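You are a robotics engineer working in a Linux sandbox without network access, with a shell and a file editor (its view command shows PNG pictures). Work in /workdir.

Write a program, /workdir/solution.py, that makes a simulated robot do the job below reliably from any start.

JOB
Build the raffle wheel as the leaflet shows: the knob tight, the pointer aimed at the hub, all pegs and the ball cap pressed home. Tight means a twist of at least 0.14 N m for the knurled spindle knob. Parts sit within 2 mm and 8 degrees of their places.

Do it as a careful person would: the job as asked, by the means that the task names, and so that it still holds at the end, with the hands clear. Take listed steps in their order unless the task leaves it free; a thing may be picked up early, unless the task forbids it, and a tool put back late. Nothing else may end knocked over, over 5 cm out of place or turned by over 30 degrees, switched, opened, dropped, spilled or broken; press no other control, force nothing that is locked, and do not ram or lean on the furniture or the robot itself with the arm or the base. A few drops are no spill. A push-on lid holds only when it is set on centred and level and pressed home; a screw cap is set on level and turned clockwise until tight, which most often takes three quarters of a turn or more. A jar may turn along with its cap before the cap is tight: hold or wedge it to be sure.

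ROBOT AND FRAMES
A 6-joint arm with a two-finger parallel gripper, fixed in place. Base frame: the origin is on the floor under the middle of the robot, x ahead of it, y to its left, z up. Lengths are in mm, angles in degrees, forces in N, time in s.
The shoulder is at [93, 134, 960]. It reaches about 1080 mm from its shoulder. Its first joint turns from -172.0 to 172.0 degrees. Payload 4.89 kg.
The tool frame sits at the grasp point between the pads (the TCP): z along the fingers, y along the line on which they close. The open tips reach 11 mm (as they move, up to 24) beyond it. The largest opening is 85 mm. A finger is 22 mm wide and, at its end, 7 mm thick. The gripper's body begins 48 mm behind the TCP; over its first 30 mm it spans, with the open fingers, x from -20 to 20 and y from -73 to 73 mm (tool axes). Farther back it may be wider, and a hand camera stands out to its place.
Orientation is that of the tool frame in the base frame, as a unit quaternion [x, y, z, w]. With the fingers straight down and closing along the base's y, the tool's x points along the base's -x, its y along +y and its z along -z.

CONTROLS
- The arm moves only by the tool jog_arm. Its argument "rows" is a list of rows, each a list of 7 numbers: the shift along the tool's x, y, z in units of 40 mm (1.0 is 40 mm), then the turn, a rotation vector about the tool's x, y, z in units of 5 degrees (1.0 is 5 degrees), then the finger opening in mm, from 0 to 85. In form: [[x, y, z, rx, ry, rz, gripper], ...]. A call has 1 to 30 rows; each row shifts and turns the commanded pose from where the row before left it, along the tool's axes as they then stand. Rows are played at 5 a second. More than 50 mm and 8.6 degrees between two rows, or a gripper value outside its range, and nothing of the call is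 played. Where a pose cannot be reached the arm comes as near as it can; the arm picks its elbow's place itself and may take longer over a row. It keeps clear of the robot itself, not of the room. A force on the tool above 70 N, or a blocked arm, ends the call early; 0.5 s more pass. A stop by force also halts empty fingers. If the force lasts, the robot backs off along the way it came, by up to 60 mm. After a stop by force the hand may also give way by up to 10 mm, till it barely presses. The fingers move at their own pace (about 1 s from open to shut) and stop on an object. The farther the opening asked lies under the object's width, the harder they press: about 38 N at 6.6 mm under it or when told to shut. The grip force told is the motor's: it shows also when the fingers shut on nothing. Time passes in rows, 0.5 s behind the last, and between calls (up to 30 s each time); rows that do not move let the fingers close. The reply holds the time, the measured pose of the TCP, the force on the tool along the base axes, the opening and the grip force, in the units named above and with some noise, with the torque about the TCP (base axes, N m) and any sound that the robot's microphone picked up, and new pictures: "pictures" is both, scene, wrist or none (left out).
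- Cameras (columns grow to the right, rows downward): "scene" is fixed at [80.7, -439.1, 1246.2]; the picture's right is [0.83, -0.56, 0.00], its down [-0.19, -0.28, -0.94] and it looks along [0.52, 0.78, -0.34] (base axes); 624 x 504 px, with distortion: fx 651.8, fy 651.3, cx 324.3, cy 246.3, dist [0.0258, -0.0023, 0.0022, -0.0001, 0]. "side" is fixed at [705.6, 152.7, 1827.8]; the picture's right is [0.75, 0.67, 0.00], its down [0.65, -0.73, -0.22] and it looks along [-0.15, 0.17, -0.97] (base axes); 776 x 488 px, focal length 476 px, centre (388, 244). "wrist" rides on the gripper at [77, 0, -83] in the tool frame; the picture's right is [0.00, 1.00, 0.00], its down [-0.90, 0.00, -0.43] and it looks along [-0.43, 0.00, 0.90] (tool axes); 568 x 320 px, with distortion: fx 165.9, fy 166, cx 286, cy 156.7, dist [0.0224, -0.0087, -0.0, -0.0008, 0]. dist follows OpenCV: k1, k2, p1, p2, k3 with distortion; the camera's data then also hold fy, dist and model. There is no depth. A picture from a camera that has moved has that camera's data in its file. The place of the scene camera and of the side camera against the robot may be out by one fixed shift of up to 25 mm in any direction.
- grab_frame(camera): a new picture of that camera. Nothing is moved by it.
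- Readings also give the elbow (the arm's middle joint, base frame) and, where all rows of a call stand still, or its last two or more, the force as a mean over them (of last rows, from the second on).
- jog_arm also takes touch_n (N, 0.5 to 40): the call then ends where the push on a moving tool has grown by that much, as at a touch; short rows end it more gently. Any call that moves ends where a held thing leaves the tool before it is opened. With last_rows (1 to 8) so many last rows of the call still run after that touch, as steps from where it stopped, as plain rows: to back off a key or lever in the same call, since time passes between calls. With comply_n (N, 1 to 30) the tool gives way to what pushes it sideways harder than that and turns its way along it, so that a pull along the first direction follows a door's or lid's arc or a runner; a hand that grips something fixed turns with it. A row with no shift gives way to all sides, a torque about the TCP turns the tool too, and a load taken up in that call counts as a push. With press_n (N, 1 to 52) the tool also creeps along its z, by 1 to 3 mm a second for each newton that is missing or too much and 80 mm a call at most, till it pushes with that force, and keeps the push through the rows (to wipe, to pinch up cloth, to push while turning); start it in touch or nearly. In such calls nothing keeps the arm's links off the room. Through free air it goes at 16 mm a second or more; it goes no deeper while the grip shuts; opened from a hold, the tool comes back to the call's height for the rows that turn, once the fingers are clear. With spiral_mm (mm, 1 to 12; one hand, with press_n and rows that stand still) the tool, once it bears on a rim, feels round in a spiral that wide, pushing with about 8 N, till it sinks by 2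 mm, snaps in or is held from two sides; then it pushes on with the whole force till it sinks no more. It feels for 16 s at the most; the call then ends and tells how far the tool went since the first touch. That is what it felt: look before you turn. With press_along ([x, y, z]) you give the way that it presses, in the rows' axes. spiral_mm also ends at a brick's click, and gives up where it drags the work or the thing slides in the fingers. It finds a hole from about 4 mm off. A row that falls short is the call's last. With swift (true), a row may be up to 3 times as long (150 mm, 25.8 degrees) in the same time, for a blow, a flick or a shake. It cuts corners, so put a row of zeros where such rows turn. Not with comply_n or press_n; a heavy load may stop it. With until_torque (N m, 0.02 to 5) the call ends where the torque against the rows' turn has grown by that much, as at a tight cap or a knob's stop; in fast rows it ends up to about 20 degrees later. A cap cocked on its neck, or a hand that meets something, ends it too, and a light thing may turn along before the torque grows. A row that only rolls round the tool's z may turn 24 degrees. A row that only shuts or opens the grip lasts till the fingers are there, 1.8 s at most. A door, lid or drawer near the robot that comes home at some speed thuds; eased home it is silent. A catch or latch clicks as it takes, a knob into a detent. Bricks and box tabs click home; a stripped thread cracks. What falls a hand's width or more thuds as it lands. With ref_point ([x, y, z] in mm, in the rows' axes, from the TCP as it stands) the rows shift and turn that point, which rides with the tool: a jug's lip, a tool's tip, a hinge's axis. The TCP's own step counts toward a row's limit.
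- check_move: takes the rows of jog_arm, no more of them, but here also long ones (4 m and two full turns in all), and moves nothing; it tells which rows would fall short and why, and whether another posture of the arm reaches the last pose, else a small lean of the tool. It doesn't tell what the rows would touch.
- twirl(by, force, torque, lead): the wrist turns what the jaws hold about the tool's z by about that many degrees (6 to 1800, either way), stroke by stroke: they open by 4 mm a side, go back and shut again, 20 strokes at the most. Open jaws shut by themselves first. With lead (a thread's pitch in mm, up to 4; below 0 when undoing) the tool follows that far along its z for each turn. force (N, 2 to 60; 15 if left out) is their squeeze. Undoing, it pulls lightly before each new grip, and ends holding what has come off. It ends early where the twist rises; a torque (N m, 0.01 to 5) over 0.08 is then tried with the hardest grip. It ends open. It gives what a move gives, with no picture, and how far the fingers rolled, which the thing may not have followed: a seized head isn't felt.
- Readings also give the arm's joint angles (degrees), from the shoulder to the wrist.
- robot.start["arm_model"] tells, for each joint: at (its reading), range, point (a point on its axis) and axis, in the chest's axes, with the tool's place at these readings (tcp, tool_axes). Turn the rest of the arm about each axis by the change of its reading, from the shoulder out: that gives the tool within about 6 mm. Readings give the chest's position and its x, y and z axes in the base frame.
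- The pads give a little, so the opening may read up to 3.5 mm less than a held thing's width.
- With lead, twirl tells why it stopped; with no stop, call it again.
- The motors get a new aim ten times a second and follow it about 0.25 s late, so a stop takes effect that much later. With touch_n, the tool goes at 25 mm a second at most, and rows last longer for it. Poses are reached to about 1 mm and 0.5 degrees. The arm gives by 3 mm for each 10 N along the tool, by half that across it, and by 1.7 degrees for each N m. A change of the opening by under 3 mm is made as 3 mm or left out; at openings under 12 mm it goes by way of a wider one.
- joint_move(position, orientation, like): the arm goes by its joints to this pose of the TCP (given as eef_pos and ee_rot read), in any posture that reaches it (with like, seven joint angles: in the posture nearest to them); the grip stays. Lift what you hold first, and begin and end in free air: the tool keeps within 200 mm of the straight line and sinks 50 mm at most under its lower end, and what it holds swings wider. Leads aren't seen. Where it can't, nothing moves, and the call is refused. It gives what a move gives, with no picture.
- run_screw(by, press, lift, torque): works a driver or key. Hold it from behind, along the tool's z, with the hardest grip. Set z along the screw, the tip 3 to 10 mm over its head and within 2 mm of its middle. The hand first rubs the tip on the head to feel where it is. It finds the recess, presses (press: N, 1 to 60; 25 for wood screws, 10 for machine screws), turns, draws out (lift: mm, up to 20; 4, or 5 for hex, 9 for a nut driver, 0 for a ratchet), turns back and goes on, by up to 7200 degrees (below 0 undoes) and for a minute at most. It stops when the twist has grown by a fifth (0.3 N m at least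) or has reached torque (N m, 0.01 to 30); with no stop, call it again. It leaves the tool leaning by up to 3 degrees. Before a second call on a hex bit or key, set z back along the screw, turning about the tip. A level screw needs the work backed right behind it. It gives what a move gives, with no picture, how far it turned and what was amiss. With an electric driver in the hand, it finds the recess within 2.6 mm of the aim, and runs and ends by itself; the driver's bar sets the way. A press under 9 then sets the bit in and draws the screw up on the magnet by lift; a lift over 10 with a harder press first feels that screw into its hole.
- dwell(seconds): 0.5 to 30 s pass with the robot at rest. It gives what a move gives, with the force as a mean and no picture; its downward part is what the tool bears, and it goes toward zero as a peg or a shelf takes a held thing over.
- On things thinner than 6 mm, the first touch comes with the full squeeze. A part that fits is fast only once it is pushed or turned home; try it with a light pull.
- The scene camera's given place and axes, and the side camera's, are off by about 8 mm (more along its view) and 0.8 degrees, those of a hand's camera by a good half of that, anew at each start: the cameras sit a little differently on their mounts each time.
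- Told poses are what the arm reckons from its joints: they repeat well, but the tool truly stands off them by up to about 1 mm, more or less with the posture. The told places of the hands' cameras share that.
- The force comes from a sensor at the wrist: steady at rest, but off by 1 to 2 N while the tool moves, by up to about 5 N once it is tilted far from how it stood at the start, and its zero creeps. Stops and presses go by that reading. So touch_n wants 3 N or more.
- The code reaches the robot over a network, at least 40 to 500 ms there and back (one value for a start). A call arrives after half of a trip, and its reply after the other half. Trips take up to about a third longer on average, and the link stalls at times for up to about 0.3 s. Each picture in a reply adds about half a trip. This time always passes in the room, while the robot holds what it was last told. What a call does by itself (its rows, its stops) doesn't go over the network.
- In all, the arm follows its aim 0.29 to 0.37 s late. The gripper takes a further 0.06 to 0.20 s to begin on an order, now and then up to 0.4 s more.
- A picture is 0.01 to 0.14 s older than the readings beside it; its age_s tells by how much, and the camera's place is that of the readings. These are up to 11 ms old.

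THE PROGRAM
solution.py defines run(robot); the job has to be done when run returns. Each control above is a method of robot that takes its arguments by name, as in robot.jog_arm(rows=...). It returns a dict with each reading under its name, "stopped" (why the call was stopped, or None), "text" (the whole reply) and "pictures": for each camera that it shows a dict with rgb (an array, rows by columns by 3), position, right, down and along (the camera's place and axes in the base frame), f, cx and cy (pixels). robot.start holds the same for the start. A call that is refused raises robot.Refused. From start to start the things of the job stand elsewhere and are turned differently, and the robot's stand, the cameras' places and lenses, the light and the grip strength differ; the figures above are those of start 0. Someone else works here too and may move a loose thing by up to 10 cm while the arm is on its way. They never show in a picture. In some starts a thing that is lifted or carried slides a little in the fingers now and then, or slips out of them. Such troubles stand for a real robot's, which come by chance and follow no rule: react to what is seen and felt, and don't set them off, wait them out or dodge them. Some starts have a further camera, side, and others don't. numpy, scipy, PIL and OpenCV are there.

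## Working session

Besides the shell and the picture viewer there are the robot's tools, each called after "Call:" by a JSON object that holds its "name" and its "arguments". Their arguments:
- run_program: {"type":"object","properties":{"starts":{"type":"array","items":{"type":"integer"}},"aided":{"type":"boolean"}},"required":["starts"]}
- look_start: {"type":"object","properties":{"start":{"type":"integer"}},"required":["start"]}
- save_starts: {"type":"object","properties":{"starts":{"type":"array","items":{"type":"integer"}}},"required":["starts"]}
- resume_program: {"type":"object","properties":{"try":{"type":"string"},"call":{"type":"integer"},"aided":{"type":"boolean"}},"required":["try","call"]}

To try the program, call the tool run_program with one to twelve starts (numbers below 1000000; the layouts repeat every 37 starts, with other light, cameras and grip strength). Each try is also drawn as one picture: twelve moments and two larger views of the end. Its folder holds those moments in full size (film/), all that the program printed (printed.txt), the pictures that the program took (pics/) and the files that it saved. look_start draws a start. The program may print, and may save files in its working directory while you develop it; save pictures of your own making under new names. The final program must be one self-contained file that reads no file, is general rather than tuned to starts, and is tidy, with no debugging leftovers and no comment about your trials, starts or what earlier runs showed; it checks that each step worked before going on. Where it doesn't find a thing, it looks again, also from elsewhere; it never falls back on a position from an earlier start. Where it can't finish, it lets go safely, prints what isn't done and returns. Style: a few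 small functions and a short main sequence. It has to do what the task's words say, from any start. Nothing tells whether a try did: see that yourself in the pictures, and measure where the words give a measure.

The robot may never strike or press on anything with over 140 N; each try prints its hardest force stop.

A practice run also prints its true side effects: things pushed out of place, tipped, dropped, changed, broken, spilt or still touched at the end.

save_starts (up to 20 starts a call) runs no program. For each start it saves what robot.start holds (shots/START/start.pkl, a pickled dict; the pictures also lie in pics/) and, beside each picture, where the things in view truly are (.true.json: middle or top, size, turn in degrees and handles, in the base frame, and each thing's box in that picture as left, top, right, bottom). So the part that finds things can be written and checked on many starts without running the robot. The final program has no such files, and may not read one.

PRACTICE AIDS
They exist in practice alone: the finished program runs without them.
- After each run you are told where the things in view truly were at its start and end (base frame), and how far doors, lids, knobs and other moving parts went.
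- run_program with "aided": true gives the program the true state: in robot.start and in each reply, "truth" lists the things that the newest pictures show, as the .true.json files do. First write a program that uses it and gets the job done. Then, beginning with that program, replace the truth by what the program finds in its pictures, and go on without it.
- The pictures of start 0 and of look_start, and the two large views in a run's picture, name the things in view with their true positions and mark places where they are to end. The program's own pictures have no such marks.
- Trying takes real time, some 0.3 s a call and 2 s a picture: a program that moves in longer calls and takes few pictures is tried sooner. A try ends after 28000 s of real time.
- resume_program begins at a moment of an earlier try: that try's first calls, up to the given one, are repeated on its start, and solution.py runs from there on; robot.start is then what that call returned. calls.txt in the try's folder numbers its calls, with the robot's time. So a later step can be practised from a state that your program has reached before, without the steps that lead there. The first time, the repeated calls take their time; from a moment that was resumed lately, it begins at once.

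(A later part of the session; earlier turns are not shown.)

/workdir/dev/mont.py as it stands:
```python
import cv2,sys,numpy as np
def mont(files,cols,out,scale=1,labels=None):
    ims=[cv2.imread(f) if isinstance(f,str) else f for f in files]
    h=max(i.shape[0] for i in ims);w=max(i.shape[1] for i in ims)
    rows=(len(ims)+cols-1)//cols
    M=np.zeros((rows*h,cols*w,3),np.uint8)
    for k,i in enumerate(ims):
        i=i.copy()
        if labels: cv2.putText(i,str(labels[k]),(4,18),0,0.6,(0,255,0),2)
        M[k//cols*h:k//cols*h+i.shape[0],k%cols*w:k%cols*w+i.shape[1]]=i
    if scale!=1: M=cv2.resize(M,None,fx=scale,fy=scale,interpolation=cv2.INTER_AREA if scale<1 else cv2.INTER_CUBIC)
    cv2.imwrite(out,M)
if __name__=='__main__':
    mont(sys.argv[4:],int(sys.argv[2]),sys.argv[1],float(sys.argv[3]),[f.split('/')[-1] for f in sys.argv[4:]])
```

Call:
{"name": "run_program", "arguments": {"starts": [9], "aided": true}}

```text
start 9: the program ran to its end; ended at 48 s after 44 calls; force stops 0; side effects: none; picture: runs/004_start9/film.png
truly, at the start (base frame, mm): raffle wheel base middle [450.0, 490.0, 790.0], turned 0.0 degrees; brass thrust collar middle [790.0, 387.0, 755.0], turned 116.0 degrees; number wheel middle [111.0, 457.0, 766.0], turned 13.0 degrees; blue fibre washer middle [876.0, 545.0, 752.0], turned 80.0 degrees; green pillar middle [726.0, 394.0, 765.0], turned 19.0 degrees; brass pointer middle [702.0, 332.0, 755.0], turned -166.0 degrees; knurled spindle knob middle [777.0, 293.0, 760.0], turned 116.0 degrees; wheel peg middle [649.0, 415.0, 756.0], turned -150.0 degrees; wheel peg middle [710.0, 445.0, 756.0], turned -130.0 degrees; wheel peg middle [796.0, 461.0, 756.0], turned 48.0 degrees; wheel peg middle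 [941.0, 564.0, 756.0], turned 119.0 degrees; wheel peg middle [671.0, 555.0, 772.0], turned 0.0 degrees; wheel peg middle [717.0, 555.0, 772.0], turned 0.0 degrees; wheel peg middle [763.0, 555.0, 772.0], turned 0.0 degrees; wheel peg middle [882.0, 478.0, 756.0], turned 91.0 degrees; wheel peg middle [671.0, 601.0, 772.0], turned 0.0 degrees
truly, at the end (base frame, mm): raffle wheel base middle [450.0, 490.0, 790.0], turned 0.0 degrees; brass thrust collar middle [790.0, 387.0, 755.0], turned 116.0 degrees; number wheel middle [111.0, 457.0, 766.0], turned 13.0 degrees; blue fibre washer middle [876.0, 545.0, 752.0], turned 80.0 degrees; green pillar middle [726.0, 394.0, 765.0], turned 19.0 degrees; brass pointer middle [702.0, 332.0, 755.0], turned -166.0 degrees; knurled spindle knob middle [777.0, 293.0, 760.0], turned 116.0 degrees; wheel peg middle [649.0, 415.0, 756.0], turned -150.0 degrees; wheel peg middle [710.0, 445.0, 756.0], turned -130.0 degrees; wheel peg middle [796.0, 461.0, 756.0], turned 48.0 degrees; wheel peg middle [941.0, 564.0, 756.0], turned 119.0 degrees; wheel peg middle [671.0, 555.0, 772.0], turned 0.0 degrees; wheel peg middle [717.0, 555.0, 772.0], turned 0.0 degrees; wheel peg middle [763.0, 555.0, 772.0], turned 0.0 degrees; wheel peg middle [882.0, 478.0, 756.0], turned 91.0 degrees; wheel peg middle [671.0, 601.0, 772.0], turned 0.0 degrees
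', [882.0, 478.0, 756.0], [12.0, 12.0, 33.0]), ('wheel peg', [671.0, 601.0, 772.0], [12.0, 12.0, 33.0])]
washer t 44.9 [880.8, 423.5, 807.8] [-0.215, 0.977, 0.001, 0.003] F [0.3, -0.2, 0.2] T [0.02, 0.02, 0.01] w 85.1 0.0 None {'mean force': [0.31, -0.13, 0.03], "joints allow a turn about the tool's z of": [180.0, -160.0]}
[('raffle wheel base', [450.0, 490.0, 790.0], [310.0, 250.0, 80.0]), ('brass thrust collar', [790.0, 387.0, 755.0], [32.0, 32.0, 10.0]), ('number wheel', [111.0, 457.0, 766.0], [220.0, 220.0, 32.0]), ('blue fibre washer', [876.0, 545.0, 752.0], [30.0, 30.0, 5.0]), ('green pillar', [726.0, 394.0, 765.0], [26.0, 26.0, 30.0]), ('brass pointer', [702.0, 332.0, 755.0], [49.0, 26.0, 10.0]), ('knurled spindle knob', [777.0, 293.0, 760.0], [30.0, 30.0, 20.0]), ('wheel peg', [649.0, 415.0, 756.0], [12.0, 12.0, 33.0]), ('wheel peg', [710.0, 445.0, 756.0], [12.0, 12.0, 33.0]), ('wheel peg', [796.0, 461.0, 756.0], [12.0, 12.0, 33.0]), ('wheel peg', [941.0, 564.0, 756.0], [12.0, 12.0, 33.0]), ('wheel peg', [671.0, 555.0, 772.0], [12.0, 12.0, 33.0]), ('wheel peg', [717.0, 555.0, 772.0], [12.0, 12.0, 33.0]), ('wheel peg', [763.0, 555.0, 772.0], [12.0, 12.0, 33.0]), ('wheel peg', [882.0, 478.0, 756.0], [12.0, 12.0, 33.0]), ('wheel peg', [671.0, 601.0, 772.0], [12.0, 12.0, 33.0])]
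peg t 48.0 [811.2, 467.9, 807.9] [-0.219, 0.976, 0.001, 0.002] F [0.4, 0.2, 0.0] T [-0.06, 0.02, 0.01] w 85.1 0.0 None {'mean force': [0.36, 0.05, -0.02], "joints allow a turn about the tool's z of": [170.0, -170.0]}
[('raffle wheel base', [450.0, 490.0, 790.0], [310.0, 250.0, 80.0]), ('brass thrust collar', [790.0, 387.0, 755.0], [32.0, 32.0, 10.0]), ('number wheel', [111.0, 457.0, 766.0], [220.0, 220.0, 32.0]), ('blue fibre washer', [876.0, 545.0, 752.0], [30.0, 30.0, 5.0]), ('green pillar', [726.0, 394.0, 765.0], [26.0, 26.0, 30.0]), ('brass pointer', [702.0, 332.0, 755.0], [49.0, 26.0, 10.0]), ('knurled spindle knob', [777.0, 293.0, 760.0], [30.0, 30.0, 20.0]), ('wheel peg', [649.0, 415.0, 756.0], [12.0, 12.0, 33.0]), ('wheel peg', [710.0, 445.0, 756.0], [12.0, 12.0, 33.0]), ('wheel peg', [796.0, 461.0, 756.0], [12.0, 12.0, 33.0]), ('wheel peg', [941.0, 564.0, 756.0], [12.0, 12.0, 33.0]), ('wheel peg', [671.0, 555.0, 772.0], [12.0, 12.0, 33.0]), ('wheel peg', [717.0, 555.0, 772.0], [12.0, 12.0, 33.0]), ('wheel peg', [763.0, 555.0, 772.0], [12.0, 12.0, 33.0]), ('wheel peg', [882.0, 478.0, 756.0], [12.0, 12.0, 33.0]), ('wheel peg', [671.0, 601.0, 772.0], [12.0, 12.0, 33.0])]
```

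```bash
cd /workdir; ls -la runs/004_start9 runs/004_start9/* | head -70; cut -c1-400 runs/004_start9/printed.txt | grep -v "^\[('raffle"; head -20 runs/004_start9/calls.txt | cut -c1-200
```

```text
-rw-r--r-- 1 agent agent     817 Jan  1  1970 runs/004_start9/calls.txt
-rw-r--r-- 1 agent agent 1404489 Jan  1  1970 runs/004_start9/film.png
-rw-r--r-- 1 agent agent 7170128 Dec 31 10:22 runs/004_start9/log.pkl
-rw-r--r-- 1 agent agent   17377 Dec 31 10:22 runs/004_start9/printed.txt
-rw-r--r-- 1 agent agent    3776 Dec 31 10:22 runs/004_start9/solution.py

runs/004_start9:
total 8420
drwxr-xr-x 4 agent agent    4096 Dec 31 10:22 .
drwxr-xr-x 4 agent agent    4096 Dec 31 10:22 ..
-rw-r--r-- 1 agent agent     817 Jan  1  1970 calls.txt
drwxr-xr-x 2 agent agent    4096 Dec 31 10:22 film
-rw-r--r-- 1 agent agent 1404489 Jan  1  1970 film.png
-rw-r--r-- 1 agent agent 7170128 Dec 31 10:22 log.pkl
drwxr-xr-x 2 agent agent    4096 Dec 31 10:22 pics
-rw-r--r-- 1 agent agent   17377 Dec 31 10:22 printed.txt
-rw-r--r-- 1 agent agent    3776 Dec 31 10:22 solution.py

runs/004_start9/film:
total 3208
drwxr-xr-x 2 agent agent   4096 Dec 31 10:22 .
drwxr-xr-x 4 agent agent   4096 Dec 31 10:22 ..
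-rw-r--r-- 1 agent agent 286942 Jan  1  1970 00_0s.png
-rw-r--r-- 1 agent agent 275239 Jan  1  1970 01_6s.png
-rw-r--r-- 1 agent agent 276001 Jan  1  1970 02_11s.png
-rw-r--r-- 1 agent agent 276001 Jan  1  1970 03_11s.png
-rw-r--r-- 1 agent agent 277144 Jan  1  1970 04_17s.png
-rw-r--r-- 1 agent agent 272846 Jan  1  1970 05_23s.png
-rw-r--r-- 1 agent agent 263563 Jan  1  1970 06_29s.png
-rw-r--r-- 1 agent agent 265815 Jan  1  1970 07_35s.png
-rw-r--r-- 1 agent agent 258607 Jan  1  1970 08_41s.png
-rw-r--r-- 1 agent agent 258607 Jan  1  1970 09_41s.png
-rw-r--r-- 1 agent agent 263048 Jan  1  1970 10_47s.png
-rw-r--r-- 1 agent agent 273513 Jan  1  1970 11_48s.png

runs/004_start9/pics:
total 4388
drwxr-xr-x 2 agent agent   4096 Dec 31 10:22 .
drwxr-xr-x 4 agent agent   4096 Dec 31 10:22 ..
-rw-r--r-- 1 agent agent    275 Jan  1  1970 000_scene.json
-rw-r--r-- 1 agent agent 498391 Jan  1  1970 000_scene.png
-rw-r--r-- 1 agent agent    194 Jan  1  1970 000_side.json
-rw-r--r-- 1 agent agent 618620 Jan  1  1970 000_side.png
-rw-r--r-- 1 agent agent    271 Jan  1  1970 000_wrist.json
-rw-r--r-- 1 agent agent 249747 Jan  1  1970 000_wrist.png
-rw-r--r-- 1 agent agent    272 Jan  1  1970 006_wrist.json
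-rw-r--r-- 1 agent agent 258267 Jan  1  1970 006_wrist.png
-rw-r--r-- 1 agent agent    271 Jan  1  1970 010_wrist.json
-rw-r--r-- 1 agent agent 237514 Jan  1  1970 010_wrist.png
-rw-r--r-- 1 agent agent    271 Jan  1  1970 014_wrist.json
-rw-r--r-- 1 agent agent 233675 Jan  1  1970 014_wrist.png
-rw-r--r-- 1 agent agent    270 Jan  1  1970 019_wrist.json
-rw-r--r-- 1 agent agent 240616 Jan  1  1970 019_wrist.png
-rw-r--r-- 1 agent agent    272 Jan  1  1970 022_wrist.json
-rw-r--r-- 1 agent agent 239482 Jan  1  1970 022_wrist.png
-rw-r--r-- 1 agent agent    273 Jan  1  1970 027_wrist.json
-rw-r--r-- 1 agent agent 237808 Jan  1  1970 027_wrist.png
-rw-r--r-- 1 agent agent    272 Jan  1  1970 031_wrist.json
-rw-r--r-- 1 agent agent 228147 Jan  1  1970 031_wrist.png
-rw-r--r-- 1 agent agent    271 Jan  1  1970 034_wrist.json
-rw-r--r-- 1 agent agent 226543 Jan  1  1970 034_wrist.png
-rw-r--r-- 1 agent agent    273 Jan  1  1970 038_wrist.json
-rw-r--r-- 1 agent agent 218351 Jan  1  1970 038_wrist.png
-rw-r--r-- 1 agent agent    267 Jan  1  1970 041_wrist.json
-rw-r--r-- 1 agent agent 226406 Jan  1  1970 041_wrist.png
-rw-r--r-- 1 agent agent    273 Jan  1  1970 045_wrist.json
-rw-r--r-- 1 agent agent 223137 Jan  1  1970 045_wrist.png
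-rw-r--r-- 1 agent agent    273 Jan  1  1970 048_wrist.json
-rw-r--r-- 1 agent agent 221030 Jan  1  1970 048_wrist.png
-rw-r--r-- 1 agent agent    271 Jan  1  1970 052_wrist.json
/workdir/runs/004_start9 ['.link', 'solution.py', 'printed.txt', 'pics']
dict_keys(['stopped', 'text', 'time_s', 'eef_pos', 'ee_rot', 'force', 'ft_torque', 'width', 'gripper_force', 'joint angles', 'elbow', 'chest position', 'chest axes', 'truth', 'pictures', 'arm_model'])
[{'name': 'raffle wheel base', 'centre': [450.0, 490.0, 790.0], 'size': [310.0, 250.0, 80.0], 'yaw': 0.0, 'tilt': 0, 'foot_top_z': [750.0, 830.0]}, {'name': 'brass thrust collar', 'centre': [790.0, 387.0, 755.0], 'size': [32.0, 32.0, 10.0], 'yaw': 116.0, 'tilt': 0, 'foot_top_z': [750.0, 760.0]}, {'name': 'number wheel', 'centre': [111.0, 457.0, 766.0], 'size': [220.0, 220.0, 32.0], 'yaw': 13.0, 't
time_s: 2.4
eef_pos: [399.7, 449.5, 1020.0]
ee_rot: [-0.499, 0.866, 0.002, -0.002]
force: [0.3, 0.3, 0.1]
ft_torque: [-0.09, 0.03, 0.02]
width: 85.1
gripper_force: 0.0
joint angles: [39.1, 9.9, 0.0, 97.3, 107.1, 89.8, -20.8]
elbow: [113.1, 52.1, 1379.2]
joints allow a turn about the tool's z of: [190.0, -150.0]
chest position: [0.1, 0.2, 960.1]
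chest axes: [[1.0, -0.0001, 0.0], [0.0001, 1.0, 0.0], [0.0, 0.0, 1.0]]
dict_keys(['stopped', 'text', 'time_s', 'eef_pos', 'ee_rot', 'force', 'ft_torque', 'width', 'gripper_force', 'joint angles', 'elbow', "joints allow a turn about the tool's z of", 'chest position', 'chest axes', 'truth', 'pictures']) 1.4010155200958252
still t 3.5 [399.6, 449.5, 1020.2] [-0.498, 0.867, 0.0, -0.001] F [0.2, 0.4, 0.3] T [-0.1, 0.01, 0.02] w 85.1 0.1 None {'mean force': [0.23, 0.36, 0.28], "joints allow a turn about the tool's z of": [190.0, -150.0]}
still t 4.5 [399.6, 449.5, 1020.2] [-0.498, 0.867, 0.001, -0.002] F [0.2, 0.4, 0.3] T [-0.1, 0.02, 0.03] w 85.1 0.1 None {'mean force': [0.2, 0.38, 0.27], "joints allow a turn about the tool's z of": [190.0, -150.0]}
still t 5.6 [399.6, 449.5, 1020.2] [-0.498, 0.867, 0.001, -0.002] F [0.2, 0.4, 0.3] T [-0.12, 0.01, 0.02] w 85.1 0.0 None {'mean force': [0.2, 0.41, 0.29], "joints allow a turn about the tool's z of": [190.0, -150.0]}
taken dict_keys(['stopped', 'text', 'taken', 'truth', 'pictures']) 1.119701623916626
{'position': array([ 360.6,  382.7, 1102.8]), 'right': array([-8.641e-01,  5.032e-01,  8.000e-04]), 'down': array([0.4547, 0.7801, 0.4297]), 'along': array([ 0.2156,  0.3718, -0.903 ]), 'f': 165.9, 'cx': 286.0, 'cy': 156.7, 'fy': 166.0, 'dist': array([ 0.0224, -0.0087, -0.    , -0.0008,  0.    ]), 'model': 'radial', 'age_s': 0.051}
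{'stopped': None, 'text': 'would fall short: row 1 (row 1: joint 3 at its end (1 is at the shoulder); short by 491.0 mm and 0.0 degrees; no clear posture reaches the last pose from here)', 'would fall short': 'row 1 (row 1: joint 3 at its end (1 is at the shoulder); short by 491.0 mm and 0.0 degrees; no clear posture reaches the last pose from here)', 'truth': [{'name': 'raffle wheel base', 'centr
wheel t 9.8 [109.8, 446.8, 866.3] [-0.645, 0.764, 0.001, 0.003] F [0.9, 0.1, 0.3] T [-0.02, 0.12, 0.01] w 85.1 0.0 None {'mean force': [0.87, 0.22, 0.37], "joints allow a turn about the tool's z of": [180.0, -160.0]}
wheel t 12.5 [113.3, 469.0, 821.5] [-0.641, 0.767, -0.004, -0.001] F [0.5, 0.1, 1.2] T [-0.01, 0.05, 0.01] w 85.1 0.1 None {'mean force': [0.42, -0.01, 1.18], "joints allow a turn about the tool's z of": [180.0, -160.0]}
spindle t 17.8 [427.3, 494.0, 869.5] [-0.384, 0.924, 0.002, -0.001] F [0.1, 0.0, 0.2] T [0.01, 0.01, 0.01] w 85.1 0.0 None {'mean force': [0.04, -0.05, 0.02], "joints allow a turn about the tool's z of": [180.0, -170.0]}
post t 21.1 [582.6, 492.5, 870.4] [-0.383, 0.924, -0.001, 0.0] F [0.5, 0.4, -0.3] T [-0.07, 0.07, 0.01] w 85.1 0.1 None {'mean force': [0.41, 0.47, -0.32], "joints allow a turn about the tool's z of": [180.0, -160.0]}
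rack t 25.7 [755.5, 562.5, 813.2] [-0.217, 0.976, 0.0, 0.002] F [0.5, 0.3, 0.4] T [-0.04, 0.07, 0.0] w 85.1 0.1 None {'mean force': [0.38, 0.26, 0.27], "joints allow a turn about the tool's z of": [170.0, -180.0]}
pillar t 28.9 [740.7, 401.1, 813.9] [-0.214, 0.977, -0.001, 0.0] F [0.1, 0.3, 0.1] T [-0.06, 0.02, 0.0] w 85.1 0.0 None {'mean force': [0.31, 0.2, 0.19], "joints allow a turn about the tool's z of": [180.0, -170.0]}
collar t 31.6 [805.2, 394.3, 807.8] [-0.218, 0.976, -0.001, 0.0] F [0.1, 0.4, -0.6] T [-0.08, -0.01, 0.03] w 85.1 0.1 None {'mean force': [0.13, 0.33, -0.53], "joints allow a turn about the tool's z of": [180.0, -160.0]}
pointer t 34.6 [716.8, 338.9, 803.3] [-0.219, 0.976, -0.001, 0.0] F [0.6, 0.5, 0.1] T [-0.08, 0.1, 0.0] w 85.1 0.1 None {'mean force': [0.55, 0.41, 0.07], "joints allow a turn about the tool's z of": [180.0, -160.0]}
knob t 39.0 [792.5, 299.6, 808.7] [-0.214, 0.977, 0.003, -0.002] F [0.3, 0.4, 0.2] T [-0.07, 0.05, 0.02] w 85.1 0.1 None {'mean force': [0.3, 0.35, 0.24], "joints allow a turn about the tool's z of": [180.0, -160.0]}
ball t 42.4 [881.6, 420.4, 808.6] [-0.215, 0.977, 0.0, 0.002] F [0.5, 0.3, 0.1] T [-0.06, 0.05, -0.02] w 85.1 0.0 None {'mean force': [0.5, 0.18, -0.05], "joints allow a turn about the tool's z of": [180.0, -160.0]}
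washer t 44.9 [880.8, 423.5, 807.8] [-0.215, 0.977, 0.001, 0.003] F [0.3, -0.2, 0.2] T [0.02, 0.02, 0.01] w 85.1 0.0 None {'mean force': [0.31, -0.13, 0.03], "joints allow a turn about the tool's z of": [180.0, -160.0]}
peg t 48.0 [811.2, 467.9, 807.9] [-0.219, 0.976, 0.001, 0.002] F [0.4, 0.2, 0.0] T [-0.06, 0.02, 0.01] w 85.1 0.0 None {'mean force': [0.36, 0.05, -0.02], "joints allow a turn about the tool's z of": [170.0, -170.0]}
1 2.4 s jog_arm
2 3.5 s jog_arm
3 4.5 s jog_arm
4 5.6 s jog_arm
5 5.9 s grab_frame
6 6.3 s check_move
7 8.7 s jog_arm
8 9.8 s jog_arm
9 10.0 s grab_frame
10 11.4 s jog_arm
11 12.5 s jog_arm
12 12.8 s grab_frame
13 14.3 s jog_arm
14 16.8 s jog_arm
15 17.8 s jog_arm
16 18.1 s grab_frame
17 20.0 s jog_arm
18 21.1 s jog_arm
19 21.4 s grab_frame
20 22.9 s jog_arm
```

View /workdir/runs/004_start9/film.png

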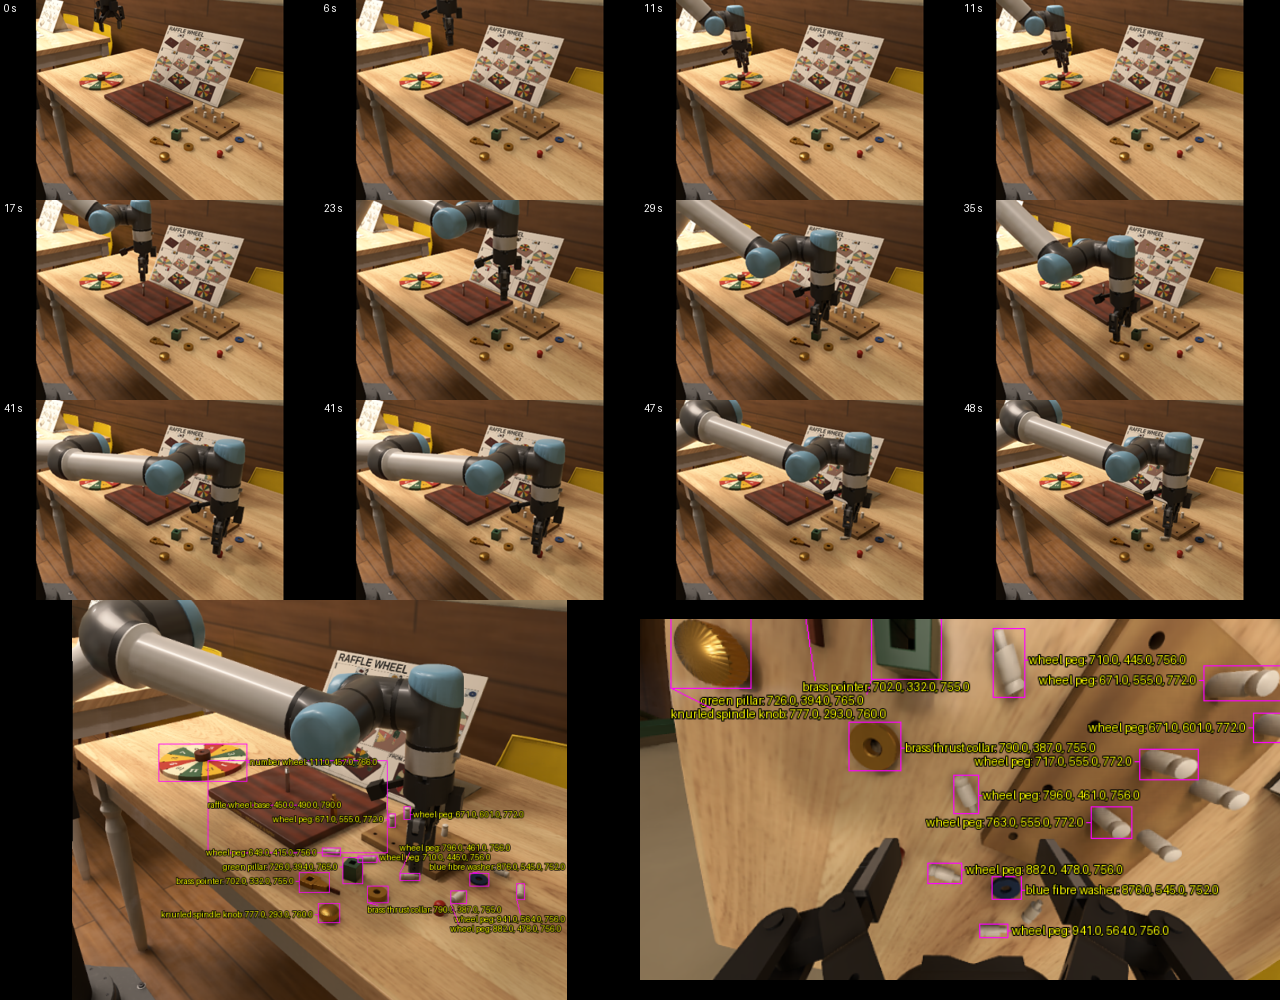

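```bash
cd /workdir; P=runs/004_start9/pics; python3 dev/mont.py dev/m1.png 2 1.7 $P/006_wrist.png $P/010_wrist.png $P/014_wrist.png $P/019_wrist.png $P/022_wrist.png $P/027_wrist.png;  python3 dev/mont.py dev/m2.png 2 1.7 $P/031_wrist.png $P/034_wrist.png $P/038_wrist.png $P/041_wrist.png $P/045_wrist.png $P/052_wrist.png
```

```text
(no output)
```

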